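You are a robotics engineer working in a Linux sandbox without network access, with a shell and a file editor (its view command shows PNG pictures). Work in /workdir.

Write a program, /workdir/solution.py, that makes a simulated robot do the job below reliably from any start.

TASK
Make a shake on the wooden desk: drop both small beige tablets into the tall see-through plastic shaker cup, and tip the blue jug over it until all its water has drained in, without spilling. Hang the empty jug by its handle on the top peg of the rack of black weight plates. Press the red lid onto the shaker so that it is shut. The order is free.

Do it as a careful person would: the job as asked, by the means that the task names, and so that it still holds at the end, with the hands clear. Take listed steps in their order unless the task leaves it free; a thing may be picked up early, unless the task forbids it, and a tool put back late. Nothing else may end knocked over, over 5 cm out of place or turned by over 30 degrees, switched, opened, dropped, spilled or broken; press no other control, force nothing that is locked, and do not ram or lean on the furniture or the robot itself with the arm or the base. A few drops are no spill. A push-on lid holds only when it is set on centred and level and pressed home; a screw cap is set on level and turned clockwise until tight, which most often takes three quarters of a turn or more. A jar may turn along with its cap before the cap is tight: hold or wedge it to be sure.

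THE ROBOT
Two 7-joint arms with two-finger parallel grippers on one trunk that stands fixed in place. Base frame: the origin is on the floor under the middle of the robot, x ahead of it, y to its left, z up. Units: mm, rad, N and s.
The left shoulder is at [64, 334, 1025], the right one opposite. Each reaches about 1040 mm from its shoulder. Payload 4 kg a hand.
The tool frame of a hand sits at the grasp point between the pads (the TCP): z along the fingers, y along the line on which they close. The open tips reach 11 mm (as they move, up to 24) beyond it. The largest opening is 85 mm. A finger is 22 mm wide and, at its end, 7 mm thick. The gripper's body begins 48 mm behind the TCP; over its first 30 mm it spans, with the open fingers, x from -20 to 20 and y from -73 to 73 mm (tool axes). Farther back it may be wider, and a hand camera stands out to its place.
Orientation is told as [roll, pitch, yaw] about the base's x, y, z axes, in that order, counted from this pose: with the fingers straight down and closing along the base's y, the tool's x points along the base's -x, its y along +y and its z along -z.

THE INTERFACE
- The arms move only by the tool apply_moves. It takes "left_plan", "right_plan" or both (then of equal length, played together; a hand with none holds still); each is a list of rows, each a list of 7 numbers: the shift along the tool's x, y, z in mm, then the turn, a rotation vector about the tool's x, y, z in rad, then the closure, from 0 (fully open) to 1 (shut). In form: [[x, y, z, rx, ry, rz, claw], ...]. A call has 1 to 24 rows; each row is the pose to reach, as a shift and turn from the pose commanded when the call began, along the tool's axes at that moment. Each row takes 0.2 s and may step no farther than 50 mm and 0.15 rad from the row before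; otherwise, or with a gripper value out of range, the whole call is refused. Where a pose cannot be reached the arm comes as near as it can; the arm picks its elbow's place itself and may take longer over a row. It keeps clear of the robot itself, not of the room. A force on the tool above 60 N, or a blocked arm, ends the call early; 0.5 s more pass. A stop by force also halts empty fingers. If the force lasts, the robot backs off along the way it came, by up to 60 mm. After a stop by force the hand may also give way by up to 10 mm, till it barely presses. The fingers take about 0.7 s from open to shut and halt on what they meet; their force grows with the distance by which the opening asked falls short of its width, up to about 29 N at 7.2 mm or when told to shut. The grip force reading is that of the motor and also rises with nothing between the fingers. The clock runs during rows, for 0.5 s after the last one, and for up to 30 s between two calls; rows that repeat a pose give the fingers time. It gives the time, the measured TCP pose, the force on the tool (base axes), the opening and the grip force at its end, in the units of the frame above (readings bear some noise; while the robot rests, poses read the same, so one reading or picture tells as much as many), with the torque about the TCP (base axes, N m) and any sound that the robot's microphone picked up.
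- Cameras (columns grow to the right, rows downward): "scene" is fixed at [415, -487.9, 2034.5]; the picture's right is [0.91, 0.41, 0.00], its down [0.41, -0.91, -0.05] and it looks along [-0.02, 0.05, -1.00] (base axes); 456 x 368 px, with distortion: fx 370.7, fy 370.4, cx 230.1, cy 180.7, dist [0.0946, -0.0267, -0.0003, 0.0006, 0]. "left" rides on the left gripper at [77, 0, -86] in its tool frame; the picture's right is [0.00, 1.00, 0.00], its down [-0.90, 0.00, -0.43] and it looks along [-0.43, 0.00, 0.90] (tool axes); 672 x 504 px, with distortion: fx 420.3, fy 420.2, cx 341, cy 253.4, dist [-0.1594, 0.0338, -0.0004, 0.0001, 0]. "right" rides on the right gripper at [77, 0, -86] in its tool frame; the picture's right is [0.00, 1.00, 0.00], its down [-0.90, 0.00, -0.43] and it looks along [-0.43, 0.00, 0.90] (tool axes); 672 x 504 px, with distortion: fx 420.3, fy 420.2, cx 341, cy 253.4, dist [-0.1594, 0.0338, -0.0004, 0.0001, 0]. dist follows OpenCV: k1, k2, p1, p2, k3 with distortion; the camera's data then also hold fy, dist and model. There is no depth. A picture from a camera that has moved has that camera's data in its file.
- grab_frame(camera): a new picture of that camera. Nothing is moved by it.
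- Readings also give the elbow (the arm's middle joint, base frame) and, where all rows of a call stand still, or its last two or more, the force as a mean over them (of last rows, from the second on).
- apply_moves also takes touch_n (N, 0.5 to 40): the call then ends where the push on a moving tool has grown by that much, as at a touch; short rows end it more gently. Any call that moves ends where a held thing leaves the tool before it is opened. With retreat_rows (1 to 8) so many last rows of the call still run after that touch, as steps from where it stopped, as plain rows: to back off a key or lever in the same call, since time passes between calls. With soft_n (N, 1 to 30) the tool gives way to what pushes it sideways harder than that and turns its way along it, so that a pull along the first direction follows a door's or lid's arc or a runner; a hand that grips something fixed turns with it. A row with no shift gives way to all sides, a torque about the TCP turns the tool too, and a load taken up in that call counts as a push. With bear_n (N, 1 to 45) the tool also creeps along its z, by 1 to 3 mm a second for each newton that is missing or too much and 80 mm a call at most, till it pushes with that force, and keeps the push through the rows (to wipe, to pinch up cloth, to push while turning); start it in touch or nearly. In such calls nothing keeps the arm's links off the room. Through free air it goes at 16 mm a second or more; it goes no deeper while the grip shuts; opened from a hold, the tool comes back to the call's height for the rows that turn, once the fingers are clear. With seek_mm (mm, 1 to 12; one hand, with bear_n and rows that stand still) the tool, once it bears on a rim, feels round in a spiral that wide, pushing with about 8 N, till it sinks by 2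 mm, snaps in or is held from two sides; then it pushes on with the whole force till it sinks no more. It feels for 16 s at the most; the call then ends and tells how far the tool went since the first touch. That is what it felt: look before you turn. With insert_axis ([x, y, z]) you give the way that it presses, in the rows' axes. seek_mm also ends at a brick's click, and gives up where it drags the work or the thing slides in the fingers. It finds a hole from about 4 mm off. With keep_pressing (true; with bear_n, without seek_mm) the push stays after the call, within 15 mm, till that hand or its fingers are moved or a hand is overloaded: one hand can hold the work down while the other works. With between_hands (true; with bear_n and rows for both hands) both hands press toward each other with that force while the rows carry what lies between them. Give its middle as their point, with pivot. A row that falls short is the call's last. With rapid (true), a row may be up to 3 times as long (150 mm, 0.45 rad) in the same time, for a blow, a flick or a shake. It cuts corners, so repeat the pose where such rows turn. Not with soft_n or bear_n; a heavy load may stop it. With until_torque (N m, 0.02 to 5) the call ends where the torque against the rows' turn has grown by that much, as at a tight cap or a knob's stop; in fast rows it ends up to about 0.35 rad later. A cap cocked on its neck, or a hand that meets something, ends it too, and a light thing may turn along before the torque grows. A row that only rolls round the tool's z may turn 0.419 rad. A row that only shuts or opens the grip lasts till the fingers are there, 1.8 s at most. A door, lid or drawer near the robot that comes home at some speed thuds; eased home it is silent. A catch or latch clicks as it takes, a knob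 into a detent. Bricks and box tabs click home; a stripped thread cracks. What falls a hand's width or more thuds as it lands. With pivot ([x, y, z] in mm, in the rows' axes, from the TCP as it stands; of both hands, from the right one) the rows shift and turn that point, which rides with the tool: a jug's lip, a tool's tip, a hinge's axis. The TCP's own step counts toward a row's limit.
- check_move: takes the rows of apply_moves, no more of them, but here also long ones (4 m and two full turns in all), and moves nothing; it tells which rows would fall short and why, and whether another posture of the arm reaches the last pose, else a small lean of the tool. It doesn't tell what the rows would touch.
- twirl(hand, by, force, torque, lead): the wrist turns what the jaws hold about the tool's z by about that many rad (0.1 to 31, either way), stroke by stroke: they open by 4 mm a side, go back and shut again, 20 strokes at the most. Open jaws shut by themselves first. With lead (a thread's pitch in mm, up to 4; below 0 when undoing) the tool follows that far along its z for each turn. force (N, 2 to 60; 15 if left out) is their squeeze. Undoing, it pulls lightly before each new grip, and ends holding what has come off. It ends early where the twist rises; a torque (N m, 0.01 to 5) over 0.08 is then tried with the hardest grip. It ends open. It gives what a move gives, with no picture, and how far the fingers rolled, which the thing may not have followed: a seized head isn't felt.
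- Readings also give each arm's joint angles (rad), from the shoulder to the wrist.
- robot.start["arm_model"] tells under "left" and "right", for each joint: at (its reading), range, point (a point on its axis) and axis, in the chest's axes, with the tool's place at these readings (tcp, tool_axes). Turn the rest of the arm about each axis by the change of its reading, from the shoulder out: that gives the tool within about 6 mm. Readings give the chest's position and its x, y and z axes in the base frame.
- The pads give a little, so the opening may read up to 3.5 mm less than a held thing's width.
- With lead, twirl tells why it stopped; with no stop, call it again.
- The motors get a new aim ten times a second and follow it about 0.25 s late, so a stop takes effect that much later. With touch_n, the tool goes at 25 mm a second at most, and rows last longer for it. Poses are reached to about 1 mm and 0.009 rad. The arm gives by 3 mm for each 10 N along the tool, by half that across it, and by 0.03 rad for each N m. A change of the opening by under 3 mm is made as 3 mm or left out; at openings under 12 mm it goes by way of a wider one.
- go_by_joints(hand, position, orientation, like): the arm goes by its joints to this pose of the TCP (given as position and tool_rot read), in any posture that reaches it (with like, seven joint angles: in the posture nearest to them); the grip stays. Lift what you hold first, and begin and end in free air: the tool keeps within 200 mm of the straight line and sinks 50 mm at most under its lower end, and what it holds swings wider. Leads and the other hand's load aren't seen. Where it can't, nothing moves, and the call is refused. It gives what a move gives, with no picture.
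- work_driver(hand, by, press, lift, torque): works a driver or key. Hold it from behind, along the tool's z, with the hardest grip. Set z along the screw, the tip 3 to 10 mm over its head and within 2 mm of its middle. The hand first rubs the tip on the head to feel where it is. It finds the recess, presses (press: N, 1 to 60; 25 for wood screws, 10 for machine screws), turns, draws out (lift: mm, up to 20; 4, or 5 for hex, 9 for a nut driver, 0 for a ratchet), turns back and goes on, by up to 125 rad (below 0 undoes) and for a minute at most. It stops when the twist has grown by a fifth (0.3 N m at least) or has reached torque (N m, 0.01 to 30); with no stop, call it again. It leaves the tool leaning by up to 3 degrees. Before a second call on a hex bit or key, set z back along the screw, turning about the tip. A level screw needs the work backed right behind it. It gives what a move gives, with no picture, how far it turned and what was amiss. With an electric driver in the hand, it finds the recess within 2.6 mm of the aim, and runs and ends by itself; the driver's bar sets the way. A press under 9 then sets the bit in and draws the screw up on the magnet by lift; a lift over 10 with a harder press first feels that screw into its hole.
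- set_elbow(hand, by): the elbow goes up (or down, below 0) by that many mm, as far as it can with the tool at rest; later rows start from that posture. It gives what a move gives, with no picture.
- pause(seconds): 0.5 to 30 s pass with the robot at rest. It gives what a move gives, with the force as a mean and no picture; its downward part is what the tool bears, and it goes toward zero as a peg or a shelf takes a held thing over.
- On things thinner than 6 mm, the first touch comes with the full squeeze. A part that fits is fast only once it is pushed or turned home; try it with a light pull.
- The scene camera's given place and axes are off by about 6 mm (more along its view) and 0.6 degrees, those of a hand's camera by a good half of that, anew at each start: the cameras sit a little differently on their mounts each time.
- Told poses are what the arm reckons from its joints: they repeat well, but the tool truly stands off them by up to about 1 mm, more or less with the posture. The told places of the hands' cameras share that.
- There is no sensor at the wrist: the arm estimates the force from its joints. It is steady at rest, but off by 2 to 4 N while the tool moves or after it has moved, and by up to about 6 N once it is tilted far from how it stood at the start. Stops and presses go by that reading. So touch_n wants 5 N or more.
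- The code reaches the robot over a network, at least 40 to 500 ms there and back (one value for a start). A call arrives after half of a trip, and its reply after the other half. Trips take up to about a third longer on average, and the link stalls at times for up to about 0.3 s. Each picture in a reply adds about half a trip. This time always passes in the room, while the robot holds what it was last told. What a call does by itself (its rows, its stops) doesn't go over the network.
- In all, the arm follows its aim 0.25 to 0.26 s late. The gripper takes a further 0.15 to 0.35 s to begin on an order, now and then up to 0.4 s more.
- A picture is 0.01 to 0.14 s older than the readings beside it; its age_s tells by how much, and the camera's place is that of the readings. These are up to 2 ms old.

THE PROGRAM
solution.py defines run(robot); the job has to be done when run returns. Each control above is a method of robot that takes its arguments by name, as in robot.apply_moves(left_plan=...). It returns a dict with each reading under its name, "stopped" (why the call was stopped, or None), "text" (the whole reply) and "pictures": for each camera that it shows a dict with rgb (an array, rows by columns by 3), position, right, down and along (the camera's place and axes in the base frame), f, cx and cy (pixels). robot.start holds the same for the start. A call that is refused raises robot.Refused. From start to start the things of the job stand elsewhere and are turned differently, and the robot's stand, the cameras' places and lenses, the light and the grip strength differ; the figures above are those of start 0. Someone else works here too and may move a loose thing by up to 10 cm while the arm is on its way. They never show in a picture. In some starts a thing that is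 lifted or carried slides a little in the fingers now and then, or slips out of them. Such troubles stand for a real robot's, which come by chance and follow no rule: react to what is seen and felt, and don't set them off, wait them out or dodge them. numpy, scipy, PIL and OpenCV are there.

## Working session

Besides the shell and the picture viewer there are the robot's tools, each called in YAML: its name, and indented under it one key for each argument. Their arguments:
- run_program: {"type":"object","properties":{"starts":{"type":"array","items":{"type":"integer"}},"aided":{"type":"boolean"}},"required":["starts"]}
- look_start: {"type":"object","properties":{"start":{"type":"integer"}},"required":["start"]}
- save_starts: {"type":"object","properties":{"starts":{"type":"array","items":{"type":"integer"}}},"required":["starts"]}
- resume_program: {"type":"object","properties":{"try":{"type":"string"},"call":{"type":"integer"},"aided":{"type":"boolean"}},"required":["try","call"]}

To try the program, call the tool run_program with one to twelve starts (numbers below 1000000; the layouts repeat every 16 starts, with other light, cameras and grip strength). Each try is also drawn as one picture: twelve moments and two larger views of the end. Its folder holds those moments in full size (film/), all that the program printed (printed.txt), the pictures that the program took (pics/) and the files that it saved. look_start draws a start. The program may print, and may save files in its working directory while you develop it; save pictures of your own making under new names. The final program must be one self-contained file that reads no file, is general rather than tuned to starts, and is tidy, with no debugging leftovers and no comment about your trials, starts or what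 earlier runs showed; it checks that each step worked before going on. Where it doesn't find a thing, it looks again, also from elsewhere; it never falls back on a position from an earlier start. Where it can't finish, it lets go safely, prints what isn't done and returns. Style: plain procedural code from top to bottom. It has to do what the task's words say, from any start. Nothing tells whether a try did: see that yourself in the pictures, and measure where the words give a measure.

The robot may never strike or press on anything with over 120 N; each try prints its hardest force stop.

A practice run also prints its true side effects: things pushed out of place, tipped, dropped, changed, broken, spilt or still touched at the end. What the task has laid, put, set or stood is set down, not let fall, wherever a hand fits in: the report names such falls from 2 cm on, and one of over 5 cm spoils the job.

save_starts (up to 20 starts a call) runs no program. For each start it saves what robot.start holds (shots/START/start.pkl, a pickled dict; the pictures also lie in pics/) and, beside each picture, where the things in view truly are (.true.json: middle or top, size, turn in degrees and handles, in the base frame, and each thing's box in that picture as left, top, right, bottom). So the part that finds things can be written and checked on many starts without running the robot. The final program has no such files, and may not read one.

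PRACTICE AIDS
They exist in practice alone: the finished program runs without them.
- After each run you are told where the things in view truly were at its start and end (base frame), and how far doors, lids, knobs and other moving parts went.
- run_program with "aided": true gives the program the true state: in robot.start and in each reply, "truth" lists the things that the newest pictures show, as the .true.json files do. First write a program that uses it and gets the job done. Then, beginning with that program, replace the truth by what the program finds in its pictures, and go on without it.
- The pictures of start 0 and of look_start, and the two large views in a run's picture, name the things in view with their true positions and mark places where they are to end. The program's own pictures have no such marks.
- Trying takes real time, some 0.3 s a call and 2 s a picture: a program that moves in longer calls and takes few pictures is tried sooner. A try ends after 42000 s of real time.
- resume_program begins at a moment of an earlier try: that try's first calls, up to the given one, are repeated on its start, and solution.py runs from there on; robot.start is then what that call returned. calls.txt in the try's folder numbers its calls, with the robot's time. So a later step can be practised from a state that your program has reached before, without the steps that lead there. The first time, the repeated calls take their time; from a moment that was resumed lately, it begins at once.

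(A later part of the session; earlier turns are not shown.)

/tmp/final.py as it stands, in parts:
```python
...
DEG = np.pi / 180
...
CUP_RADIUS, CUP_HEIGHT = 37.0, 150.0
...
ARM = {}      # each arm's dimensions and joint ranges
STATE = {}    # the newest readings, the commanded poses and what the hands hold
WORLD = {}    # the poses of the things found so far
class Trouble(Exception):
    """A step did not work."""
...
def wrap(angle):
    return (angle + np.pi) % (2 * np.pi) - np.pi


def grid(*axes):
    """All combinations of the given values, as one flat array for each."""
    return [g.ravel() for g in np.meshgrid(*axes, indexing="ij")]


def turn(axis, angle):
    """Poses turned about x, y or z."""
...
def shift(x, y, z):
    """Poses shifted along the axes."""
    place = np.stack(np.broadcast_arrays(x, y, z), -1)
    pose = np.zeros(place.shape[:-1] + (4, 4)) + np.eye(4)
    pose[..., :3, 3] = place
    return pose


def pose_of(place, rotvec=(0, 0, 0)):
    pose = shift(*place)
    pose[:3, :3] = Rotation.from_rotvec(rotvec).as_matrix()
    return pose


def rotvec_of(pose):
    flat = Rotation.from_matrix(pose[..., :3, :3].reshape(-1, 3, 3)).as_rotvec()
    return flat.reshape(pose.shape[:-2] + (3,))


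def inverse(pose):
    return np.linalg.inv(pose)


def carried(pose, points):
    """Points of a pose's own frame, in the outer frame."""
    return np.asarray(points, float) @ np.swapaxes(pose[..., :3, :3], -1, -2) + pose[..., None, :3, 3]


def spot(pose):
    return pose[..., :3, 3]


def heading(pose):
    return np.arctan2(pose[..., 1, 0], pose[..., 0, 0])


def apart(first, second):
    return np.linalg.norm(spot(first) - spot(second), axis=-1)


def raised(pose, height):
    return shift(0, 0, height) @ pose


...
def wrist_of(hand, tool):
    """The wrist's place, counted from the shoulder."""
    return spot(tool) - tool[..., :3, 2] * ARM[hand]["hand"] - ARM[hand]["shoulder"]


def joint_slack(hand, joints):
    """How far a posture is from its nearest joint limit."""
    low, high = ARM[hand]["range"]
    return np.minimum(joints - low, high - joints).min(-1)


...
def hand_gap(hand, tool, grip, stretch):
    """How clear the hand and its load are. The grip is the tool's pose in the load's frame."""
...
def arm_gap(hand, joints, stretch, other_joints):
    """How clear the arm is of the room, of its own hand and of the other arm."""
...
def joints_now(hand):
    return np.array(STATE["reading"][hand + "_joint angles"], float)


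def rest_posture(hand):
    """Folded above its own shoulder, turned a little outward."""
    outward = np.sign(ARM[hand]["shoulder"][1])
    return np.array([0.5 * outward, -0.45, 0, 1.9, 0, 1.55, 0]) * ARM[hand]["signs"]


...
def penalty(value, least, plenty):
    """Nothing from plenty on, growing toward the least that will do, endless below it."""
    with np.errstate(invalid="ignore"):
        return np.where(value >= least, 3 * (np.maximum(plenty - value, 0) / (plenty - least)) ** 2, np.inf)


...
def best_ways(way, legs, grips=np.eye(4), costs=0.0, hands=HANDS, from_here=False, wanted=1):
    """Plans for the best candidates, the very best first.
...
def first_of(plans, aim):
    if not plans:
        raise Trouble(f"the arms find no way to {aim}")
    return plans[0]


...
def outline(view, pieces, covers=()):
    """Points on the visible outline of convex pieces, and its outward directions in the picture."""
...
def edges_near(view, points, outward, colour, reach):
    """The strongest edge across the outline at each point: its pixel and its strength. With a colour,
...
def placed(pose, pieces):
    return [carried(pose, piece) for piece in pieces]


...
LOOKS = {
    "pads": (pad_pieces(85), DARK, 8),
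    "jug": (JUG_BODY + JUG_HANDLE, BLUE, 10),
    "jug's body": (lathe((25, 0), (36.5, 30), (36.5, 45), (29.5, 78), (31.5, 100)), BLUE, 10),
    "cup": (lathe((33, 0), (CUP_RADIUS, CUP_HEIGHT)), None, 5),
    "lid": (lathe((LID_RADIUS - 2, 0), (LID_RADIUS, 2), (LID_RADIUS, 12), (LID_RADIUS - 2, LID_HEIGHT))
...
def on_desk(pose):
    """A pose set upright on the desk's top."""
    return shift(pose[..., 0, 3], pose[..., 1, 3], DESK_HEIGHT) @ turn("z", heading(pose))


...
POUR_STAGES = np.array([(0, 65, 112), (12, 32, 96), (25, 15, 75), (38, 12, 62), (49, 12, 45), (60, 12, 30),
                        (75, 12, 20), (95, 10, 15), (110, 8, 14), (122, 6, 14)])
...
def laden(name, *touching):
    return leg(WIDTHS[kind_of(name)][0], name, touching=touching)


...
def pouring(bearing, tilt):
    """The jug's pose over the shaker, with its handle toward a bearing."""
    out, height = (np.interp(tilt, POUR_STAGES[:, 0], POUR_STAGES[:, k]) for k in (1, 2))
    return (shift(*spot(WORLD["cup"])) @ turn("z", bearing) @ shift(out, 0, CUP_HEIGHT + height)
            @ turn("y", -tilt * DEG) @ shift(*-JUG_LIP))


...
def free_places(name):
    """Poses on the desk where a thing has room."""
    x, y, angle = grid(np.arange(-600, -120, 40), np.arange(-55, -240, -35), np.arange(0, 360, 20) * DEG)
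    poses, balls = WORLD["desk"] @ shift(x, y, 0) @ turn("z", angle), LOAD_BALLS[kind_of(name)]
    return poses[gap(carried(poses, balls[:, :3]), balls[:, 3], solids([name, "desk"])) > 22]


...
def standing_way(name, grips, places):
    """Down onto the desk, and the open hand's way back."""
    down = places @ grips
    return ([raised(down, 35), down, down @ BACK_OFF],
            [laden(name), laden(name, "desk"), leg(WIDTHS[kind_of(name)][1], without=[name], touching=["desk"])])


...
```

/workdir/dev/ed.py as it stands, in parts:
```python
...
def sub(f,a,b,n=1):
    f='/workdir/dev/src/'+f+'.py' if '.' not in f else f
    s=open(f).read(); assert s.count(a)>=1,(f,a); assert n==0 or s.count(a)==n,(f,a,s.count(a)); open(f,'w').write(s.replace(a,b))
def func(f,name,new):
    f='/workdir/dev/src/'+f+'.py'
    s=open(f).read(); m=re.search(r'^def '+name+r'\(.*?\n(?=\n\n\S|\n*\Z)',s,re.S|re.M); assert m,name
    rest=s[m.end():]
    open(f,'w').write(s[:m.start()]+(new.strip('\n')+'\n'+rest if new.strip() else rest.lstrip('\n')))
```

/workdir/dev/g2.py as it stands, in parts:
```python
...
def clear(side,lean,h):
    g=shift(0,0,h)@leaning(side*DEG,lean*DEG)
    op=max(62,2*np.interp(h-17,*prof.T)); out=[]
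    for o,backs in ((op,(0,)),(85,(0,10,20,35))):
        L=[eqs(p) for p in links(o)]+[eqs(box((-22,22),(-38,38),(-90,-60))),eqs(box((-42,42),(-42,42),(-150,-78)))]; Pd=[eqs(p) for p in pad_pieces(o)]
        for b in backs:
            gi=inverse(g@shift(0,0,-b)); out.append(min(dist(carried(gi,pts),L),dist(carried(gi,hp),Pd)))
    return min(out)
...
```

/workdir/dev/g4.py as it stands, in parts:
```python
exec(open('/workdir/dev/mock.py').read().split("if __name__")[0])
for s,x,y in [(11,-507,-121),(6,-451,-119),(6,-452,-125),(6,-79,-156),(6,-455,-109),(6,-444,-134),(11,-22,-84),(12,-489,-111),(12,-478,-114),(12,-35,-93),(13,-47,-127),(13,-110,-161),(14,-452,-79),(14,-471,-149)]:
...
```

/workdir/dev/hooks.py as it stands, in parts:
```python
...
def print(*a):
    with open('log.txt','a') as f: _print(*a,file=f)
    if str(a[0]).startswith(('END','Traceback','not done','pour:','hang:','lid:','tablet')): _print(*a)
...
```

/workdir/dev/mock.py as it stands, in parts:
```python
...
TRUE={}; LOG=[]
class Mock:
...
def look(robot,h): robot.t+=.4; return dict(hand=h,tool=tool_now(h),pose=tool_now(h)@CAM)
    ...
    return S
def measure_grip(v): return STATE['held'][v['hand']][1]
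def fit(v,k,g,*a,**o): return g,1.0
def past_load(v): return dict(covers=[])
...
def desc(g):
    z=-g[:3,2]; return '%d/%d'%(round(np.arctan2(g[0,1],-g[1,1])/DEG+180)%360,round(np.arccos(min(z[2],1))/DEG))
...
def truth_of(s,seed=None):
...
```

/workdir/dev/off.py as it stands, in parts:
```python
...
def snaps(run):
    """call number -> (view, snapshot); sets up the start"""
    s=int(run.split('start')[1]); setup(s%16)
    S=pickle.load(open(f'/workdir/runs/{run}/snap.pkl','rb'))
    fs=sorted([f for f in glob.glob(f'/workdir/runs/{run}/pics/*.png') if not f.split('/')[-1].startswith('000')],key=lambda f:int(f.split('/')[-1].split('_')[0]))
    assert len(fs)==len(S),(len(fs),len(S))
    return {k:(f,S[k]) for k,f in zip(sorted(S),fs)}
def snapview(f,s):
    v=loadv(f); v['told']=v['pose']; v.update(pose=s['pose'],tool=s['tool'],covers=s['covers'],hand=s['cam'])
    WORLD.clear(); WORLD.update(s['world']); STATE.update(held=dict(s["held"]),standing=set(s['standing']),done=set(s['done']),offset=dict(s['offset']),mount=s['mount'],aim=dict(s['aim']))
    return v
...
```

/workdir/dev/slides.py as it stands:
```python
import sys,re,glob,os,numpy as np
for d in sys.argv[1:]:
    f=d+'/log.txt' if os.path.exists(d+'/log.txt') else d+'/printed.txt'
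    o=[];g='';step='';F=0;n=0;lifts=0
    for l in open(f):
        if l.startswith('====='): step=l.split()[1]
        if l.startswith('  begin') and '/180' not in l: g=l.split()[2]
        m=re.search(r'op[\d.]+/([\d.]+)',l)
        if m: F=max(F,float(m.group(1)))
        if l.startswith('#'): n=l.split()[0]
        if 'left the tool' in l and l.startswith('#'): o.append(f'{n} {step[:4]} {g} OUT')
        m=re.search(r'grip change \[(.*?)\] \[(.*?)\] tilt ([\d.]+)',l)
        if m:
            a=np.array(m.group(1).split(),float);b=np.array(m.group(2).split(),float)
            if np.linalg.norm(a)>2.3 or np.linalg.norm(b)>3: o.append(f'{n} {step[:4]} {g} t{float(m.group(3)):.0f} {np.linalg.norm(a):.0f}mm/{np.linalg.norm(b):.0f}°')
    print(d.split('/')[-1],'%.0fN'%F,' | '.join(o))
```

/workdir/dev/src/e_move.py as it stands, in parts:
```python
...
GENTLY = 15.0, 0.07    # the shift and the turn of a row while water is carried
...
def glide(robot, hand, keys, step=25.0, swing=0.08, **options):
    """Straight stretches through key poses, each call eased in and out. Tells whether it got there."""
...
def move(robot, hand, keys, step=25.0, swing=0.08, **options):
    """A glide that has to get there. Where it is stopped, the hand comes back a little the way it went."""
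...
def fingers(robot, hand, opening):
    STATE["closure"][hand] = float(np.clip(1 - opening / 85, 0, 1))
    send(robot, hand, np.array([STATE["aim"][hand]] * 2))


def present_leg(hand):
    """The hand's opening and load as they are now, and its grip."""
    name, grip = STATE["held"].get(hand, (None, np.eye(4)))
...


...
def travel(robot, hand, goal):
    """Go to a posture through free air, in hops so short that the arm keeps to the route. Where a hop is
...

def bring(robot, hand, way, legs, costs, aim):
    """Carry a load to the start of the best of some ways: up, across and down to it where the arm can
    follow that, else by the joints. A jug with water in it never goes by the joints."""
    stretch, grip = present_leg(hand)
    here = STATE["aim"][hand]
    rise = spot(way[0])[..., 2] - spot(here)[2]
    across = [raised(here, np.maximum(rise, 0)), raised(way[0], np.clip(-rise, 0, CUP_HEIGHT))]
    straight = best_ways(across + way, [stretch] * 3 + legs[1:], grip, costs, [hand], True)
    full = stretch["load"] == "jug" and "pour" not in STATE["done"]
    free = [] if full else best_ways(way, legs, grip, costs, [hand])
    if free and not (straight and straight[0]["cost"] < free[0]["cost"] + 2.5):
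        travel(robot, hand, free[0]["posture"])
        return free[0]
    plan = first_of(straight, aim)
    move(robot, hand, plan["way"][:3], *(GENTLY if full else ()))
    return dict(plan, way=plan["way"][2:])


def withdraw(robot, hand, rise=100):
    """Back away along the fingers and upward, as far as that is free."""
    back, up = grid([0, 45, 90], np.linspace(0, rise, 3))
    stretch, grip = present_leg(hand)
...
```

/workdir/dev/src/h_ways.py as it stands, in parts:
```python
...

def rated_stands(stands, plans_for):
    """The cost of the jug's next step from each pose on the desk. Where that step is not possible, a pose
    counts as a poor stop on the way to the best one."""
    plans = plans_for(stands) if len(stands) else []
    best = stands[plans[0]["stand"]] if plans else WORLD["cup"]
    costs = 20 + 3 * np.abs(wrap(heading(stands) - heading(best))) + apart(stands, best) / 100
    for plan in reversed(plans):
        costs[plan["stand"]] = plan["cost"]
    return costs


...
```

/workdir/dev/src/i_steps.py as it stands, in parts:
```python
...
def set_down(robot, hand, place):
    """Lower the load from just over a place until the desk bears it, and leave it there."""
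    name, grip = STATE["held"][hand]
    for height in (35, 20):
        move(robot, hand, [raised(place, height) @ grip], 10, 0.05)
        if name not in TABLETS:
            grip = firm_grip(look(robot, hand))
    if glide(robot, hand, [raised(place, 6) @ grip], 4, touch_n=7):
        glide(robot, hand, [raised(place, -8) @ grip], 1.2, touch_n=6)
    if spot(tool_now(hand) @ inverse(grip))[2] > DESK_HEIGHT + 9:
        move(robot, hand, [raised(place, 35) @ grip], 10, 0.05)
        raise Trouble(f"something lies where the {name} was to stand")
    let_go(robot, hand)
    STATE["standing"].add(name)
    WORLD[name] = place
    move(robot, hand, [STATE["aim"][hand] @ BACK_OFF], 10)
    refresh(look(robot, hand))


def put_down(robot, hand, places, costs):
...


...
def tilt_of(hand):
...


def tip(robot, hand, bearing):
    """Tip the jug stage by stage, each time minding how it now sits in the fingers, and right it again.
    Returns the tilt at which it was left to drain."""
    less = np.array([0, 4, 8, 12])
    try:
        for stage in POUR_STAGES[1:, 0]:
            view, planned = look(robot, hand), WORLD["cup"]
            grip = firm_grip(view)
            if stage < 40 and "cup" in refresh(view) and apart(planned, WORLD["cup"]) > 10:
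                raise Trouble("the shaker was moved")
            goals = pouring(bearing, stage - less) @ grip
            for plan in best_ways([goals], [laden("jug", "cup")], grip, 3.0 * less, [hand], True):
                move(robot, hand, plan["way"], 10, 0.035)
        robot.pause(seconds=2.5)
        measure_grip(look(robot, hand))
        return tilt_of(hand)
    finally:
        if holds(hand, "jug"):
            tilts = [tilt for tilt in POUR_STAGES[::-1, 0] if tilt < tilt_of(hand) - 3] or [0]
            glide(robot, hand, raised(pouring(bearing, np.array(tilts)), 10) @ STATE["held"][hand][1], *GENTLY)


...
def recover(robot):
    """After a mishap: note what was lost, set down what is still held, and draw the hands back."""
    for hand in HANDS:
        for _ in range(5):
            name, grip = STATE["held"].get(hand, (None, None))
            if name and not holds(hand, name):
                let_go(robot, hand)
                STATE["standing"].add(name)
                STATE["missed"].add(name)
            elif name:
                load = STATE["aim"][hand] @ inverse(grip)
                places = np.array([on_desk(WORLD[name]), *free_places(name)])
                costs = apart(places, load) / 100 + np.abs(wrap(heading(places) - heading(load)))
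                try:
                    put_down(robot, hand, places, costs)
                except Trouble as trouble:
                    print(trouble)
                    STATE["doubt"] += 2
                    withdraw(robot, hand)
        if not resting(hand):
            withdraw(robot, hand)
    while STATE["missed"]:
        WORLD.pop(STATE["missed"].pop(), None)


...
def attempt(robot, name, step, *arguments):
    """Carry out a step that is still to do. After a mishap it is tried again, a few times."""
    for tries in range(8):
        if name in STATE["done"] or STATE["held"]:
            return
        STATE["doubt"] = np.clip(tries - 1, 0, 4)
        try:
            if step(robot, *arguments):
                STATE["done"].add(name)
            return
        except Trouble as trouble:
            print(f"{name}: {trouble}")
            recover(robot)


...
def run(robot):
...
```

```bash
cd /workdir; sed -n 60,120p dev/mock.py; cat dev/mockall.sh dev/ed.py; python3 dev/slides.py runs/02[2-5]_* 2>/dev/null | cut -c1-170 | head -70
```

```text
        for n in ('jug','cup','lid',*TABLETS):
            for _ in range(50):
                P=shift(*rng.uniform(-70,70,2),0)@W[n]@turn('z',rng.uniform(-3.14,3.14)*(n=='jug'))
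                B=LOAD_BALLS.get(kind_of(n),np.array([(0,0,37,37.)]))
                if gap(carried(P,B[:,:3]),B[:,3],solids([n,'desk']))>15 and (inverse(W['desk'])@P)[1,3]<-30 and (inverse(W['desk'])@P)[0,3]<-20: W[n]=WORLD[n]=P; break
    return d,W
if __name__=='__main__':
    a=sys.argv[1:]; seed=None
    if '-p' in a: seed=int(a[-1]); a=a[:-2]
    for s in map(int,a):
        d,W=truth_of(s,seed); TRUE.clear(); TRUE.update(W); LOG.clear(); R=Mock(d); t=time.time()
        try: run(R)
        except Trouble as e: LOG.append('FAIL '+str(e))
        print(s,len(STATE['done']),'sim %.0f cpu %.0f'%(R.t,time.time()-t),' '.join(LOG),flush=True)
(OMP_NUM_THREADS=1 python3 dev/mock.py 0 1 2 3 4 5 6 7 $* > /tmp/o1 2>&1 &  OMP_NUM_THREADS=1 python3 dev/mock.py 8 9 10 11 12 13 14 15 $* > /tmp/o2 2>&1; wait); cat /tmp/o1 /tmp/o2 | cut -c1-260
import re
def sub(f,a,b,n=1):
    f='/workdir/dev/src/'+f+'.py' if '.' not in f else f
    s=open(f).read(); assert s.count(a)>=1,(f,a); assert n==0 or s.count(a)==n,(f,a,s.count(a)); open(f,'w').write(s.replace(a,b))
def func(f,name,new):
    f='/workdir/dev/src/'+f+'.py'
    s=open(f).read(); m=re.search(r'^def '+name+r'\(.*?\n(?=\n\n\S|\n*\Z)',s,re.S|re.M); assert m,name
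    rest=s[m.end():]
    open(f,'w').write(s[:m.start()]+(new.strip('\n')+'\n'+rest if new.strip() else rest.lstrip('\n')))
022_start48 25N #64 pour 0/30 t4 8mm/4° | #114 pour 0/30 t4 4mm/4° | #119 pour 0/30 t0 2mm/0°
022_start49 24N #88 pour 330/15 t3 4mm/3° | #121 hang 150/15 t0 5mm/1° | #125 hang 150/15 t60 4mm/4° | #147 hang 150/15 t0 4mm/1° | #152 hang 150/15 t52 9mm/14° | #174 ha
022_start51 25N 
022_start52 42N #113 pour 345/30 t1 6mm/1°
022_start56 42N 
022_start57 38N 
023_start66 24N 
023_start69 25N 
023_start70 28N 
023_start71 25N #60 pour 345/45 t5 5mm/5° | #66 pour 345/45 t24 6mm/15° | #73 reco 345/45 t3 2mm/3° | #75 reco 345/45 t0 2mm/0° | #97 pour 345/45 t0 3mm/0° | #119 pour 34
023_start74 39N 
023_start75 24N 
023_start76 40N 
023_start77 28N 
023_start78 39N #69 reco 30/45 t0 6mm/2° | #98 pour 30/45 OUT
023_start79 35N 
024_start69 0N 
025_start84 32N #97 pour 345/30 t1 6mm/2° | #150 pour 345/30 t1 5mm/2°
025_start85 24N 
025_start86 32N #100 pour 30/45 t47 4mm/16° | #133 pour 30/45 t38 4mm/13° | #168 pour 30/45 t48 4mm/15°
025_start87 33N 
025_start91 35N 
025_start92 21N #63 pour 30/45 t0 3mm/1° | #86 pour 330/30 t0 14mm/1° | #123 pour 330/30 t44 5mm/18°
025_start93 38N #144 hang 204/15 t2 19mm/2°
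025_start94 34N #74 pour 30/45 t4 6mm/4° | #121 pour 30/45 t6 5mm/6°
```

```bash
cd /workdir; cat > /tmp/e.py <<'E'
exec(open('/workdir/dev/ed.py').read())
func('g_look','measure_grip','''
def looks_as_before(view, name, pose):
    """Whether the load's edges lie in the picture where they did at the last look."""
    pieces, colour, least = LOOKS[name]
    pictures = view["rgb"], STATE.get("load picture", 0 * view["rgb"])
    STATE["load picture"] = view["rgb"]
    points, outward = outline(view, placed(pose, pieces))
    (now, sharp), (then, was_sharp) = (edges_near(dict(view, rgb=rgb), points, outward, colour, 10) for rgb in pictures)
    moved = np.linalg.norm(now - then, axis=1)[np.minimum(sharp, was_sharp) > least]
    return (moved < 0.5).sum() > len(moved) / 2


def measure_grip(view):
    """Tell from the hand's own view how its load sits in the fingers. Where it is not as it was, it is
    sought where its weight would take it: slid down, and swung toward upright."""
    name, grip = STATE["held"][view["hand"]]
    tool = view["tool"]
    pose, share = fit(view, name, tool @ inverse(grip), (2, 0.7, 2, 1, 2, 1), (8, 4, 3, 3), pivot=tool)
    lost = not looks_as_before(view, name, tool @ inverse(grip)) and share < 0.55
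    up = tool[2, :3] * [1, 0, 1]
    upright = wrap(np.arctan2(up[0], up[2]) - np.arctan2(grip[2, 0], grip[2, 2]))
    swings = np.linspace(0, upright, int(abs(upright) / (14 * DEG)) + 1)
    for slide, swing in itertools.product((0, 14, 28), swings) if lost else ():
        guess = tool @ turn("y", swing) @ shift(*-slide * grip[2, :3] * [1, 0, 1]) @ inverse(grip)
        other, better = fit(view, name, guess, (5, 0.7, 5, 1.5, 12, 1.5), (40, 25, 12, 6, 3, 3), pivot=tool)
        better -= 0.1 + abs(swing) / 10
        if better > share:
            pose, share = other, better
        if share > 0.6:
            break
    if share < 0.3:
        raise Trouble(f"the {name} does not sit in the fingers as it should")
    STATE["held"][view["hand"]] = name, inverse(pose) @ tool
    return STATE["held"][view["hand"]][1]
''')
func('e_move','bring','''
def bring(robot, hand, way, legs, costs, aim):
    """Carry a load to the start of the best of some ways: up, across and down to it where the arm can
    follow that, else by the joints. A jug with water in it never goes by the joints; it may lean a
    little on the way instead."""
    stretch, grip = present_leg(hand)
    here, full = STATE["aim"][hand], stretch["load"] == "jug" and "pour" not in STATE["done"]
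    rise = spot(way[0])[..., 2] - spot(here)[2]
    for lean in np.array([0, 10, -10, 20, -20] if full else [0]) * DEG:
        across = [raised(here, np.maximum(rise, 0)), raised(way[0], np.clip(-rise, 0, CUP_HEIGHT)) @ turn("y", lean)]
        straight = best_ways(across + way, [stretch] * 3 + legs[1:], grip, costs, [hand], True)
        if straight:
            break
    free = [] if full else best_ways(way, legs, grip, costs, [hand])
    if free and not (straight and straight[0]["cost"] < free[0]["cost"] + 2.5):
        travel(robot, hand, free[0]["posture"])
        return free[0]
    plan = first_of(straight, aim)
    move(robot, hand, plan["way"][:3], *(GENTLY if full else ()))
    return dict(plan, way=plan["way"][2:])
''')
sub('i_steps','''                costs = apart(places, load) / 100 + np.abs(wrap(heading(places) - heading(load)))
''','''                costs = apart(places, load) / 100 + np.abs(wrap(heading(places) - heading(load)))
                costs += penalty(-spot(inverse(WORLD["desk"]) @ places)[:, 1], 30, 65)
''')
sub('/workdir/dev/mock.py','''def measure_grip(v): return STATE['held'][v['hand']][1]
''','''SLIP=[None]
def measure_grip(v):
    n,g=STATE['held'][v['hand']]; r=SLIP[0]
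    if r is not None and n=='jug' and r.random()<0.09 and g[2,3]<88:
        T=v['tool']; up=T[2,:3]*[1,0,1]; u=wrap(np.arctan2(up[0],up[2])-np.arctan2(g[2,0],g[2,2]))
        sw=np.sign(u)*min(abs(u),r.uniform(0,25)*DEG)+r.uniform(-6,6)*DEG; sl=r.uniform(2,14)
        g=inverse(turn('y',sw)@shift(*-sl*g[2,:3]*[1,0,1])@inverse(g)); STATE['held'][v['hand']]=n,g
        LOG.append('~%d/%d@%d'%(sl,sw/DEG,tilt_of(v['hand'])))
    return g
''')
sub('/workdir/dev/mock.py','''    if '-p' in a:''','''    slip=None
    if '-s' in a: slip=int(a[-1]); a=a[:-2]
    if '-p' in a:''')
sub('/workdir/dev/mock.py','''R=Mock(d); t=time.time()''','''R=Mock(d); t=time.time(); SLIP[0]=None if slip is None else np.random.default_rng(slip*100+s)''')
E
python3 /tmp/e.py; sed -i 's/cut -c1-260/cut -c1-420/' dev/mockall.sh; time bash dev/mockall.sh -s 1
```

```text
pour: the jug has slid in the fingers
0 5 sim 367 cpu 15 tR220/0:2.5 >shaker:1.7 tR200/10:1.7 >shaker:1.5 jR0/30:1.2 ~11/25@0 >down:3.0 set[-400  -90] jR0/0:1.3 set[-320  -55] jR0/30:0.7 tip122 >down:1.8 set[-320  -55] jR156/15:1.7 >peg:2.2 lR230/0:1.9 >shaker:0.5
pour: the jug has slid in the fingers
1 5 sim 278 cpu 10 tR180/5:2.8 >shaker:1.6 tR180/20:1.8 >shaker:2.5 jR330/15:5.8 tip122 >down:1.6 ~6/0@0 >down:0.4 set[-320  -55] jR156/30:1.4 >peg:0.8 lR230/0:2.0 >shaker:0.4
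2 5 sim 295 cpu 17 tR170/10:2.8 >shaker:1.9 tR210/5:1.8 >shaker:1.6 jR330/15:3.5 tip122 >down:1.6 set[-360  -55] jR156/30:1.5 >peg:1.2 lR230/0:2.0 >shaker:0.4
3 5 sim 273 cpu 13 tR60/5:1.6 >shaker:1.8 tR120/10:2.5 >shaker:1.8 jR0/30:1.2 tip122 >down:2.0 set[-280  -55] jR156/15:1.8 >peg:1.0 lR230/0:1.9 >shaker:0.6
pour: the jug could not be tipped far enough
pour: the jug has slid in the fingers
4 5 sim 451 cpu 15 tR130/0:3.9 >shaker:2.5 tR150/60:4.2 >shaker:1.7 jR345/30:1.2 ~11/16@105 tip106 >down:2.9 set[-400  -90] jR330/15:3.4 ~4/24@54 >down:4.1 set[-400  -55] jR320/15:5.9 ~5/5@118 tip118 >down:3.7 set[-360  -55] jR192/15:3.0 >peg:2.7 lR230/0:1.9 >shaker:0.2
5 5 sim 284 cpu 8 jR320/30:6.1 tip122 >down:4.0 set[-560 -125] jR156/30:2.4 >peg:1.6 tR100/35:2.6 >shaker:2.1 tR130/40:2.4 >shaker:1.7 lR140/12:2.7 >shaker:0.3
pour: the jug has slid in the fingers
pour: the jug has slid in the fingers
pour: the jug has slid in the fingers
pour: the jug has slid in the fingers
6 5 sim 437 cpu 13 tR210/30:5.3 >shaker:1.6 tL110/65:9.9 >shaker:2.1 jR140/30:7.2 ~13/0@0 >down:0.6 set[-360  -55] jR30/45:2.4 ~13/-1@5 >down:2.7 set[-360  -55] jR30/45:2.2 ~8/-1@1 >down:0.7 ~3/0@0 set[-360  -55] jR30/45:4.1 ~7/2@2 >down:1.1 set[-360  -55] jR30/45:3.8 tip122 >down:9.3 set[-360  -55] jR156/30:7.7 >peg:1.9 lR140/12:2.5 >shaker:0.7
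pour: the jug has slid in the fingers
pour: the jug has slid in the fingers
7 5 sim 402 cpu 9 tL70/45:4.3 >shaker:2.0 tL130/40:3.0 >shaker:2.1 jR330/45:3.9 ~4/16@35 >down:3.9 set[-320  -55] jR330/30:1.5 ~13/2@2 >down:3.9 set[-320  -90] jR330/30:2.5 tip122 >down:9.9 set[-360  -55] jR204/15:8.5 >peg:8.2 ~13/-7@69 >peg:9.1 lR290/0:2.2 >shaker:0.6
pour: the jug has slid in the fingers
pour: the jug has slid in the fingers
8 5 sim 423 cpu 14 tR50/5:3.2 >shaker:1.7 tR130/20:1.8 >shaker:1.7 jR15/30:2.3 ~7/16@33 >down:1.9 set[-360  -90] jR15/45:1.4 ~12/10@100 >down:2.0 set[-360  -90] jR0/30:1.7 tip122 >down:2.7 set[-320  -55] jR156/15:2.3 >peg:2.5 ~9/-14@51 >peg:1.3 lR280/0:2.1 >shaker:0.9
9 5 sim 279 cpu 9 tR80/35:2.0 >shaker:1.9 tR110/15:1.8 >shaker:3.0 jR330/30:2.1 tip122 >down:1.8 set[-320  -55] jR156/15:1.8 >peg:0.9 lR290/0:2.0 >shaker:0.4
pour: the jug has slid in the fingers
pour: the jug has slid in the fingers
hang: the jug has slid in the fingers
10 5 sim 431 cpu 18 tR70/30:2.0 >shaker:1.7 tR120/15:1.8 >shaker:3.0 jR30/15:6.7 ~7/12@49 >down:3.0 set[-360  -90] jR330/15:3.5 ~9/0@0 >down:0.2 set[-360  -90] jR330/15:3.7 tip122 >down:2.6 set[-240  -55] jR156/30:1.8 ~7/-2@2 >down:0.4 set[-240  -55] jR156/30:1.3 >peg:0.8 lR230/0:2.0 >shaker:0.4
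pour: the jug has slid in the fingers
pour: the jug has slid in the fingers
pour: the jug has slid in the fingers
hang: the jug has slid in the fingers
11 5 sim 579 cpu 22 tL80/25:2.8 >shaker:2.1 tL120/50:3.4 >shaker:2.1 jL195/60:3.8 set[-400  -55] jR345/30:2.4 ~13/9@101 >down:3.6 set[-440 -125] jR345/30:2.1 ~12/0@0 >down:3.6 set[-400 -125] jR345/30:1.0 ~6/0@110 >down:3.7 set[-400 -125] jR330/30:2.1 tip122 >down:9.6 set[-440  -55] jR204/15:8.5 ~11/2@2 >down:0.5 set[-440  -55] jR204/15:8.3 >peg:7.4 lR140/12:2.5 >shaker:2.4
pour: the jug has slid in the fingers
pour: the jug has slid in the fingers
pour: the jug has slid in the fingers
12 5 sim 530 cpu 14 tL50/40:2.9 >shaker:2.3 tL120/55:3.5 >shaker:2.1 jR30/45:25.9 set[-360  -55] jR330/30:1.8 ~11/0@0 >down:0.4 set[-360  -55] jR330/30:1.6 ~11/5@5 >down:5.0 set[-400  -90] jR320/30:3.9 ~7/12@100 >down:3.9 set[-440 -125] jR320/15:9.3 ~3/-2@2 set[-400  -55] jR320/30:6.2 tip122 >down:8.5 set[-360  -55] jL180/60:6.2 >peg:2.9 lR140/12:4.5 >shaker:0.2
pour: the jug has slid in the fingers
pour: the jug has slid in the fingers
13 5 sim 363 cpu 13 tL90/20:2.8 >shaker:2.8 tL120/55:3.7 >shaker:2.1 jL180/60:4.8 ~9/-4@4 >down:0.2 set[-309  -87] jL180/60:4.5 ~9/0@0 >down:0.4 set[-360  -55] jR330/30:3.9 tip122 >down:5.7 set[-320  -55] jR204/15:4.3 >peg:3.5 lR290/0:2.0 >shaker:0.5
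hang: the jug has slid in the fingers
14 5 sim 305 cpu 7 tR130/10:5.0 >shaker:2.3 tR110/35:2.0 >shaker:1.8 jR30/45:2.0 tip122 ~5/-4@4 >down:3.3 set[-400  -55] jR156/15:3.2 ~7/-1@1 >down:0.8 set[-400  -55] jR156/15:2.7 >peg:1.8 lR140/12:2.4 >shaker:0.2
pour: the jug has slid in the fingers
15 5 sim 353 cpu 15 tR160/5:3.1 >shaker:2.0 tR280/0:1.7 >shaker:1.9 jR0/30:1.8 ~6/4@33 >down:3.5 set[-400  -90] jR0/30:2.4 tip122 >down:2.0 set[-240  -55] jR156/15:1.9 >peg:1.0 ~2/0@64 lR220/0:3.1 >shaker:0.7
real	1m52.796s
user	3m14.559s
sys	0m1.419s
```

```bash
cd /workdir; for s in 2 3 4 5; do bash dev/mockall.sh -s $s | grep -v "has slid in the fingers" | awk '!($2==5 && $3=="sim")' ; echo "-- seed $s"; done
```

```text
not done: pouring the water in
not done: hanging the jug up
not done: pressing the lid on
3 2 sim 642 cpu 31 tR60/5:1.6 >shaker:1.8 tR120/10:2.5 >shaker:1.8 jR0/30:1.2 ~12/3@8 >down:3.4 set[-400  -90] jR0/30:0.8 ~10/20@89 >down:3.0 set[-440  -90] jR330/15:4.9 ~13/15@35 >down:3.1 set[-480 -125] jR165/15:3.1 set[-360  -55] jR0/30:1.8 ~12/19@18 >down:3.9 set[-400 -125] jR15/30:2.0 ~12/5@32 >down:4.5 set[-400  -55] jR0/30:3.1 ~2/3@3 ~8/6@18 >down:4.0 set[-440 -125] jR0/30:3.3 ~7/3@34 >down:4.3 set[-400  -55] 
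pour: the jug could not be tipped far enough
hang: the arms find no way to the peg
hang: the arms find no way to the peg
-- seed 2
the arms find no way to set the jug down
the arms find no way to set the jug down
the arms find no way to set the jug down
the arms find no way to set the jug down
the arms find no way to set the jug down
not done: dropping the first tablet in
not done: dropping the second tablet in
not done: pouring the water in
not done: hanging the jug up
not done: pressing the lid on
5 0 sim 60 cpu 2 jR320/30:6.1 ~8/20@25
-- seed 3
the arms find no way to set the jug down
the arms find no way to set the jug down
the arms find no way to set the jug down
the arms find no way to set the jug down
the arms find no way to set the jug down
not done: dropping the first tablet in
not done: dropping the second tablet in
not done: pouring the water in
not done: hanging the jug up
not done: pressing the lid on
5 0 sim 78 cpu 2 jR320/30:6.1 ~11/18@95
the arms find no way to set the jug down
the arms find no way to set the jug down
the arms find no way to set the jug down
the arms find no way to set the jug down
the arms find no way to set the jug down
not done: pouring the water in
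not done: hanging the jug up
not done: pressing the lid on
12 2 sim 228 cpu 6 tL50/40:2.9 >shaker:2.3 tL120/55:3.5 >shaker:2.1 jR30/45:25.9 set[-360  -55] jR330/30:1.8 ~10/16@25 >down:4.5 set[-400  -55] jR320/30:5.2 ~5/22@15
-- seed 4
pour: the jug could not be tipped far enough
the arms find no way to set the jug down
-- seed 5
```

```bash
cd /workdir; cat > /tmp/m5.py <<'E'
src=open('/workdir/dev/mock.py').read().split("if __name__")[0]; exec(src)
for s,slip in ((5,3),(5,4),(12,4)):
    d,W=truth_of(s); TRUE.clear(); TRUE.update(W); LOG.clear(); R=Mock(d); SLIP[0]=np.random.default_rng(slip*100+s)
    run(R); h='right'; grip=STATE['held'][h][1]; aim=STATE['aim'][h]; D=inverse(WORLD['desk'])
    print(s,desc(grip),'shoulder',carried(D,[ARM[h]['shoulder']]), 'cup',spot(D@WORLD['cup']),'jug now',spot(D@aim@inverse(grip)),heading(D@aim@inverse(grip))/DEG, 'was',spot(D@WORLD['jug']),heading(D@WORLD['jug'])/DEG, joints_now(h))
    places=np.array([on_desk(WORLD['jug']),*free_places('jug')]); 
    for lean in (0,5,10,15):
        way,legs=standing_way('jug',grip@turn('y',lean*DEG),places)
        b=best_ways(way, legs, grip, 0., [h],wanted=1000)
        print(lean,len(b),[(*spot(D@places[p['index']])[:2].round().astype(int).tolist(),round(heading(D@places[p['index']])/DEG)) for p in b[:8]])
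E
python3 /tmp/m5.py | grep -v "no way\|not done\|has slid"
```

```text
5 320/9 shoulder [[-965.77  312.3   244.9 ]] cup [-408.5  -112.03    0.  ] jug now [-481.33 -184.86  172.  ] -135.0 was [-267.69  -38.75    0.  ] 177.00000000000003 [-0.06  1.09  0.27  0.09 -0.39  1.87  0.91]
0 51 [(-520, -55, -100), (-520, -90, 60), (-560, -125, 80), (-560, -125, -160), (-520, -90, -80), (-520, -125, -140), (-520, -55, 60), (-520, -90, -100)]
5 50 [(-520, -55, 40), (-520, -125, -140), (-520, -90, 180), (-520, -90, -100), (-520, -90, 60), (-560, -125, -120), (-520, -90, -80), (-520, -90, -120)]
10 42 [(-520, -125, 160), (-520, -55, -100), (-520, -90, 180), (-520, -125, 180), (-560, -125, -160), (-520, -90, 140), (-520, -55, 140), (-520, -55, -160)]
15 39 [(-520, -90, 160), (-268, -39, 177), (-520, -55, -120), (-560, -125, 100), (-520, -55, 120), (-520, -90, -100), (-520, -55, -160), (-520, -55, -100)]
5 320/11 shoulder [[-965.77  312.3   244.9 ]] cup [-408.5  -112.03    0.  ] jug now [-486.92 -197.28  197.64] -129.90042044112008 was [-267.69  -38.75    0.  ] 177.00000000000003 [0.56 1.43 0.87 0.17 0.4  1.82 0.8 ]
0 52 [(-560, -125, -60), (-520, -55, 160), (-560, -125, 120), (-520, -90, 160), (-560, -125, -120), (-520, -125, -140), (-520, -55, 140), (-520, -55, 180)]
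5 48 [(-520, -90, -80), (-520, -55, -100), (-520, -55, -80), (-520, -55, 60), (-520, -55, 140), (-560, -125, -60), (-520, -55, 160), (-520, -125, 180)]
10 40 [(-560, -125, 120), (-520, -90, -100), (-520, -55, -100), (-520, -90, 180), (-520, -125, -80), (-520, -55, -60), (-520, -90, -80), (-520, -90, -120)]
15 38 [(-520, -55, -140), (-520, -90, -140), (-520, -125, 140), (-268, -39, 177), (-520, -90, 160), (-520, -125, -140), (-560, -125, 100), (-520, -55, 140)]
12 320/8 shoulder [[-1066.18   312.3    244.8 ]] cup [-535.07  -51.93    0.  ] jug now [-586.57 -141.13  172.  ] -120.00000000000004 was [-400.  -55.    0.] -160.00000000000003 [-0.13  0.95 -0.49  0.46  0.28  1.71  1.03]
0 0 []
5 7 [(-400, -55, -160), (-440, -125, -160), (-400, -55, -140), (-440, -90, -140), (-440, -125, 180), (-400, -55, -160), (-400, -55, 160)]
10 16 [(-400, -55, -160), (-440, -125, -160), (-440, -125, -140), (-400, -125, 180), (-400, -90, 160), (-400, -90, 180), (-360, -55, 180), (-400, -55, -140)]
15 25 [(-400, -90, -140), (-400, -55, -160), (-360, -55, 180), (-400, -90, -160), (-400, -90, 140), (-400, -55, 140), (-400, -125, 180), (-360, -55, -140)]
```

```bash
cd /workdir; cat > /tmp/e.py <<'E'
exec(open('/workdir/dev/ed.py').read())
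sub('h_ways','''def rated_stands(''','''def nearby_places(name, grip, load):
    """Poses to set a load down in after a mishap, and their costs. Where the arm reaches no upright one,
    the load may be set on the edge of its foot, from where it rocks upright."""
    places = np.array([on_desk(WORLD[name]), *free_places(name)])
    costs = apart(places, load) / 100 + np.abs(wrap(heading(places) - heading(load)))
    costs += penalty(-spot(inverse(WORLD["desk"]) @ places)[:, 1], 30, 65)
    slants = [pose_of((0, 0, 25 * abs(angle)), angle * grip[:3, 1]) for angle in np.array([0, 7, -7]) * DEG]
    return np.concatenate([places @ slant for slant in slants]), np.concatenate([costs, costs + 12, costs + 12])


def rated_stands(''')
sub('i_steps','''                load = STATE["aim"][hand] @ inverse(grip)
                places = np.array([on_desk(WORLD[name]), *free_places(name)])
                costs = apart(places, load) / 100 + np.abs(wrap(heading(places) - heading(load)))
                costs += penalty(-spot(inverse(WORLD["desk"]) @ places)[:, 1], 30, 65)
                try:
                    put_down(robot, hand, places, costs)
''','''                try:
                    put_down(robot, hand, *nearby_places(name, grip, STATE["aim"][hand] @ inverse(grip)))
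''')
sub('i_steps','''    WORLD[name] = place
''','''    WORLD[name] = on_desk(place)
''')
sub('i_steps','''            tilts = [tilt for tilt in POUR_STAGES[::-1, 0] if tilt < tilt_of(hand) - 3] or [0]
            glide(robot, hand, raised(pouring(bearing, np.array(tilts)), 10) @ STATE["held"][hand][1], *GENTLY)
''','''            right_jug(robot, hand, bearing)
''')
sub('i_steps','''def tip(robot, hand, bearing):''','''def right_jug(robot, hand, bearing):
    """Back through the stages of pouring; through those at which no water runs, only while in reach."""
    tilts = POUR_STAGES[::-1, 0]
    keys = raised(pouring(bearing, tilts), 10) @ STATE["held"][hand][1]
    in_reach = np.minimum.accumulate((tilts > 20) | (np.linalg.norm(wrist_of(hand, keys), axis=-1) < 728))
    keys = keys[in_reach & (tilts <= max(tilt_of(hand) - 3, 0))]
    if len(keys):
        glide(robot, hand, keys, *GENTLY)


def tip(robot, hand, bearing):''')
E
python3 /tmp/e.py; for a in "5 -s 3" "5 -s 4" "12 -s 4"; do python3 dev/mock.py $a | cut -c1-500; done
```

```text
pour: the jug has slid in the fingers
pour: the jug has slid in the fingers
pour: the jug has slid in the fingers
the arms find no way to set the jug down
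the arms find no way to set the jug down
the arms find no way to set the jug down
the arms find no way to set the jug down
the arms find no way to set the jug down
not done: dropping the first tablet in
not done: dropping the second tablet in
not done: pouring the water in
not done: hanging the jug up
not done: pressing the lid on
5 0 sim 159 cpu 4 jR320/30:6.1 ~8/20@25 >down:4.0 set[-520 -125] jR320/30:4.1 ~6/0@25 >down:3.5 set[-520 -125] jR320/30:4.6 ~11/15@16
pour: the jug has slid in the fingers
the arms find no way to set the jug down
the arms find no way to set the jug down
the arms find no way to set the jug down
the arms find no way to set the jug down
the arms find no way to set the jug down
not done: dropping the first tablet in
not done: dropping the second tablet in
not done: pouring the water in
not done: hanging the jug up
not done: pressing the lid on
5 0 sim 77 cpu 2 jR320/30:6.1 ~11/18@95
pour: the jug has slid in the fingers
pour: the jug has slid in the fingers
pour: the jug has slid in the fingers
pour: the jug has slid in the fingers
pour: the jug has slid in the fingers
pour: the jug has slid in the fingers
pour: the jug has slid in the fingers
pour: the jug has slid in the fingers
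not done: pouring the water in
not done: hanging the jug up
not done: pressing the lid on
12 2 sim 596 cpu 14 tL50/40:2.9 >shaker:2.3 tL120/55:3.5 >shaker:2.1 jR30/45:25.9 set[-360  -55] jR330/30:1.8 ~10/16@25 >down:18.5 set[-400  -55] jR320/30:4.1 ~5/22@15 >down:16.5 set[-400  -90] jR345/30:7.8 ~10/-5@5 >down:8.1 set[-360  -90] jR330/30:3.9 ~8/17@12 >down:19.3 set[-400  -55] jR320/15:10.2 ~5/0@0 set[-400  -55] jR320/30:8.2 ~11/0@0 >down:1.8 set[-360  -55] jR320/30:5.0 ~5/18@80 >down:18.6 set[-400  -55] jR0/30:10.9 ~13/0@0 >down:2.2 set[-360  -55] jR330/30:3.0 ~8/8@17 >down:7.7 set[-
```

```bash
cd /workdir; cat > /tmp/m5.py <<'E'
src=open('/workdir/dev/mock.py').read().split("if __name__")[0]; exec(src)
for s,slip in ((5,3),(5,4)):
    d,W=truth_of(s); TRUE.clear(); TRUE.update(W); LOG.clear(); R=Mock(d); SLIP[0]=np.random.default_rng(slip*100+s)
    run(R); h='right'; grip=STATE['held'][h][1]; aim=STATE['aim'][h]; D=inverse(WORLD['desk'])
    stretch,_=present_leg(h)
    print(s,desc(grip),'tilt',tilt_of(h),'jug now',spot(D@aim@inverse(grip)),heading(D@aim@inverse(grip))/DEG, joints_now(h),'span',np.linalg.norm(wrist_of(h,aim)),'gap',hand_gap(h,aim,grip,stretch),arm_gap(h,joints_now(h),stretch,rest_posture('left')),joint_slack(h,joints_now(h)))
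    print(ARM[h]['range'])
E
python3 /tmp/m5.py | grep -v "no way\|not done\|has slid"
```

```text
5 320/15 tilt 0.00017152990374036804 jug now [-481.33 -184.86  172.  ] -135.0 [-0.02  0.94  0.45  0.44 -0.59  1.67  1.04] span 719.0909174271567 gap 0.10278606414794922 80.0 0.37077470451696604
[[-3.05 -2.2  -3.05  0.03 -3.05 -2.04 -3.05]
 [ 3.05  2.2   3.05  2.53  3.05  2.04  3.05]]
5 320/11 tilt 80.08398801410195 jug now [-487.37 -197.19  197.1 ] -130.42877644408478 [0.55 1.43 0.87 0.13 0.4  1.84 0.81] span 734.1765456062546 gap 23.179988861083984 80.0 0.09471583279617701
[[-3.05 -2.2  -3.05  0.03 -3.05 -2.04 -3.05]
 [ 3.05  2.2   3.05  2.53  3.05  2.04  3.05]]
```

```bash
cd /workdir; cat > /tmp/e.py <<'E'
exec(open('/workdir/dev/ed.py').read())
func('i_steps','right_jug','''
def right_jug(robot, hand, bearing):
    """Back through the stages of pouring. Where the arm cannot follow them as they are, the jug swings
    round the shaker meanwhile, or stays a little tilted."""
    grip, tilts = STATE["held"][hand][1], POUR_STAGES[::-1, 0]
    swing, least = grid(np.array([0, 12, -12, 25, -25]) * DEG, [0, 12, 25])
    way = np.array([raised(pouring(bearing + swing, np.maximum(tilt, least)), 10) @ grip
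                    for tilt in tilts[tilts <= max(tilt_of(hand) - 3, 0)]])
    plans = best_ways(way, [laden("jug", "cup")] * len(way), grip, 15 * np.abs(swing) + least / 4, [hand], True)
    glide(robot, hand, plans[0]["way"] if plans else way[:, 0], *GENTLY)
''')
E
python3 /tmp/e.py; for a in "5 -s 3" "5 -s 4" "12 -s 4"; do python3 dev/mock.py $a | grep -v "has slid"| cut -c1-500; done; bash dev/mockall.sh
```

```text
5 5 sim 553 cpu 11 jR320/30:6.1 ~8/20@25 >down:1.8 set[-520 -125] jR320/30:4.1 ~6/0@25 >down:3.5 set[-520 -125] jR330/45:4.9 ~11/15@13 >down:2.2 set[-560 -125] jR320/30:4.9 ~4/7@7 ~12/22@15 >down:4.7 set[-520 -125] jR320/30:4.9 ~6/13@65 >down:3.3 set[-560 -125] jR320/30:4.8 ~4/7@68 tip110 >down:5.0 set[-520  -90] jR180/30:4.0 >peg:5.8 tR100/35:2.7 >shaker:2.1 tR150/35:2.4 >shaker:1.7 lR140/12:2.5 >shaker:0.7
5 5 sim 384 cpu 8 jR320/30:6.1 ~11/18@95 >down:4.0 set[-560 -125] jR320/30:4.0 ~2/3@9 tip122 >down:4.3 set[-560 -125] jR156/30:2.4 ~12/1@1 >down:0.2 set[-560 -125] jR156/30:1.9 >peg:1.7 tR100/35:2.6 >shaker:2.0 tR150/35:2.4 >shaker:1.7 lR140/12:2.4 >shaker:0.2
not done: pouring the water in
not done: hanging the jug up
not done: pressing the lid on
12 2 sim 604 cpu 13 tL50/40:2.9 >shaker:2.3 tL120/55:3.5 >shaker:2.1 jR30/45:25.9 set[-360  -55] jR330/30:1.8 ~10/16@25 >down:18.5 set[-400  -55] jR320/30:4.1 ~5/22@15 >down:16.5 set[-400  -90] jR345/30:7.7 ~10/-5@5 >down:8.2 set[-360  -90] jR330/30:3.6 ~8/17@12 >down:19.4 set[-400  -55] jR330/30:5.4 ~5/0@0 ~11/9@17 >down:11.9 set[-440 -125] jR345/15:14.9 set[-400  -55] jR320/30:5.6 ~5/18@36 >down:18.2 set[-400  -55] jR320/15:12.7 ~13/0@0 >down:1.4 set[-400  -55] jR320/30:8.7 ~8/8@18 >down:5.3 s
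0 5 sim 279 cpu 10 tR220/0:2.5 >shaker:1.7 tR200/10:1.7 >shaker:1.5 jR0/30:1.2 tip122 >down:1.8 set[-360  -55] jR156/15:1.8 >peg:1.9 lR230/0:1.9 >shaker:0.4
1 5 sim 269 cpu 10 tR180/5:2.8 >shaker:1.6 tR180/20:1.8 >shaker:2.5 jR330/15:5.8 tip122 >down:1.6 set[-320  -55] jR156/30:1.4 >peg:0.8 lR230/0:2.0 >shaker:0.4
2 5 sim 295 cpu 12 tR170/10:2.8 >shaker:1.9 tR210/5:1.8 >shaker:1.6 jR330/15:3.5 tip122 >down:1.6 set[-360  -55] jR156/30:1.5 >peg:1.2 lR230/0:2.0 >shaker:0.4
3 5 sim 271 cpu 10 tR60/5:1.6 >shaker:1.8 tR120/10:2.5 >shaker:1.8 jR0/30:1.2 tip122 >down:2.0 set[-280  -55] jR156/15:1.8 >peg:1.0 lR230/0:1.9 >shaker:0.6
4 5 sim 288 cpu 11 tR130/0:3.9 >shaker:2.5 tR150/60:4.2 >shaker:1.7 jR345/30:1.2 tip122 >down:2.9 set[-360 -125] jR204/15:2.9 >peg:2.2 lR230/0:1.8 >shaker:0.2
5 5 sim 284 cpu 8 jR320/30:6.1 tip122 >down:4.0 set[-560 -125] jR156/30:2.4 >peg:1.6 tR100/35:2.6 >shaker:2.1 tR130/40:2.4 >shaker:1.7 lR140/12:2.7 >shaker:0.3
6 5 sim 317 cpu 10 tR210/30:5.3 >shaker:1.6 tL110/65:9.9 >shaker:2.1 jR140/30:7.2 set[-360  -55] jR30/45:2.4 tip122 >down:5.5 set[-360  -55] jR156/30:5.3 >peg:1.9 lR140/12:2.5 >shaker:0.7
7 5 sim 277 cpu 7 tL70/45:4.3 >shaker:2.0 tL130/40:3.0 >shaker:2.1 jR330/45:3.9 tip122 >down:8.9 set[-360  -55] jR204/15:8.6 >peg:7.8 lR290/0:2.2 >shaker:0.7
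8 5 sim 269 cpu 10 tR50/5:3.2 >shaker:1.7 tR130/20:1.8 >shaker:1.7 jR15/30:2.3 tip122 >down:1.9 set[-320  -55] jR156/30:1.8 >peg:0.5 lR290/0:2.2 >shaker:0.4
9 5 sim 277 cpu 9 tR80/35:2.0 >shaker:1.9 tR110/15:1.8 >shaker:3.0 jR330/30:2.1 tip122 >down:1.8 set[-320  -55] jR156/15:1.8 >peg:0.9 lR290/0:2.0 >shaker:0.4
10 5 sim 286 cpu 9 tR70/30:2.0 >shaker:1.7 tR120/15:1.8 >shaker:3.0 jR30/15:6.7 tip122 >down:1.9 set[-200  -55] jR156/15:1.7 >peg:0.9 lR230/0:1.9 >shaker:0.5
11 5 sim 313 cpu 12 tL80/25:2.8 >shaker:2.1 tL120/50:3.4 >shaker:2.1 jL195/60:3.8 set[-400  -55] jR345/30:2.4 tip122 >down:5.2 set[-440  -55] jR156/15:5.0 >peg:2.9 lR140/12:2.5 >shaker:0.7
12 5 sim 325 cpu 11 tL50/40:2.9 >shaker:2.3 tL120/55:3.5 >shaker:2.1 jR30/45:25.9 set[-360  -55] jR330/30:1.8 tip122 >down:7.1 set[-400  -55] jL180/60:5.8 >peg:2.9 lR140/12:4.5 >shaker:0.2
13 5 sim 320 cpu 10 tL90/20:2.8 >shaker:2.8 tL120/55:3.7 >shaker:2.1 jL180/60:4.8 set[-360  -55] jR330/30:3.6 tip122 >down:4.1 set[-360  -55] jR204/15:3.9 >peg:3.6 lR290/0:2.0 >shaker:0.5
14 5 sim 275 cpu 8 tR130/10:5.0 >shaker:2.3 tR110/35:2.0 >shaker:1.8 jR30/45:2.0 tip122 >down:3.3 set[-400  -55] jR156/15:3.2 >peg:1.8 lR140/12:2.4 >shaker:0.2
15 5 sim 289 cpu 11 tR160/5:3.1 >shaker:2.0 tR280/0:1.7 >shaker:1.9 jR0/30:1.8 tip122 >down:2.0 set[-240  -55] jR156/15:1.9 >peg:1.0 lR220/0:3.1 >shaker:0.7
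```

```bash
cd /workdir; sed -i 's/for tries in range(8):/for tries in range(10):/' dev/src/i_steps.py; cat > /tmp/t.py <<'E'
exec(open('/workdir/dev/off.py').read())
import re
for run in ('025_start86','025_start92','023_start71','022_start49','025_start94'):
    S=snaps(run); L=open(f'/workdir/runs/{run}/log.txt').read().split('\n')
    meas=[int(a.split()[0][1:]) for a,b in zip(L,L[1:]) if ' look ' in a and 'grip change' in b]
    out=[]; STATE.pop('load picture',None)
    for k in meas:
        v=snapview(*S[k]); n,g=STATE['held'][v['hand']]
        g2=measure_grip(v); ch=inverse(g)@g2; mm,dg=np.linalg.norm(spot(ch)),np.linalg.norm(rotvec_of(ch))/DEG
        if mm>2 or dg>2.5: out.append(f'#{k} {mm:.0f}mm/{dg:.0f}')
    print(run,len(meas),out)
E
python3 /tmp/t.py; cat dev/src/*.py > /tmp/final.py; python3 dev/lint.py /tmp/final.py; cat dev/src/*.py dev/hooks.py > solution.py
```

```text
025_start86 29 []
025_start92 14 ['#63 3mm/0', '#86 14mm/1', '#121 2mm/0', '#123 5mm/19']
023_start71 28 ['#60 5mm/5', '#66 6mm/15', '#73 2mm/3', '#75 2mm/0', '#97 3mm/0', '#119 5mm/5', '#129 11mm/4', '#154 4mm/5']
unused global run
1853 lines
Traceback (most recent call last):
  File "/tmp/t.py", line 4, in <module>
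    S=snaps(run); L=open(f'/workdir/runs/{run}/log.txt').read().split('\n')
                    ~~~~^^^^^^^^^^^^^^^^^^^^^^^^^^^^^^^^
FileNotFoundError: [Errno 2] No such file or directory: '/workdir/runs/022_start49/log.txt'
```

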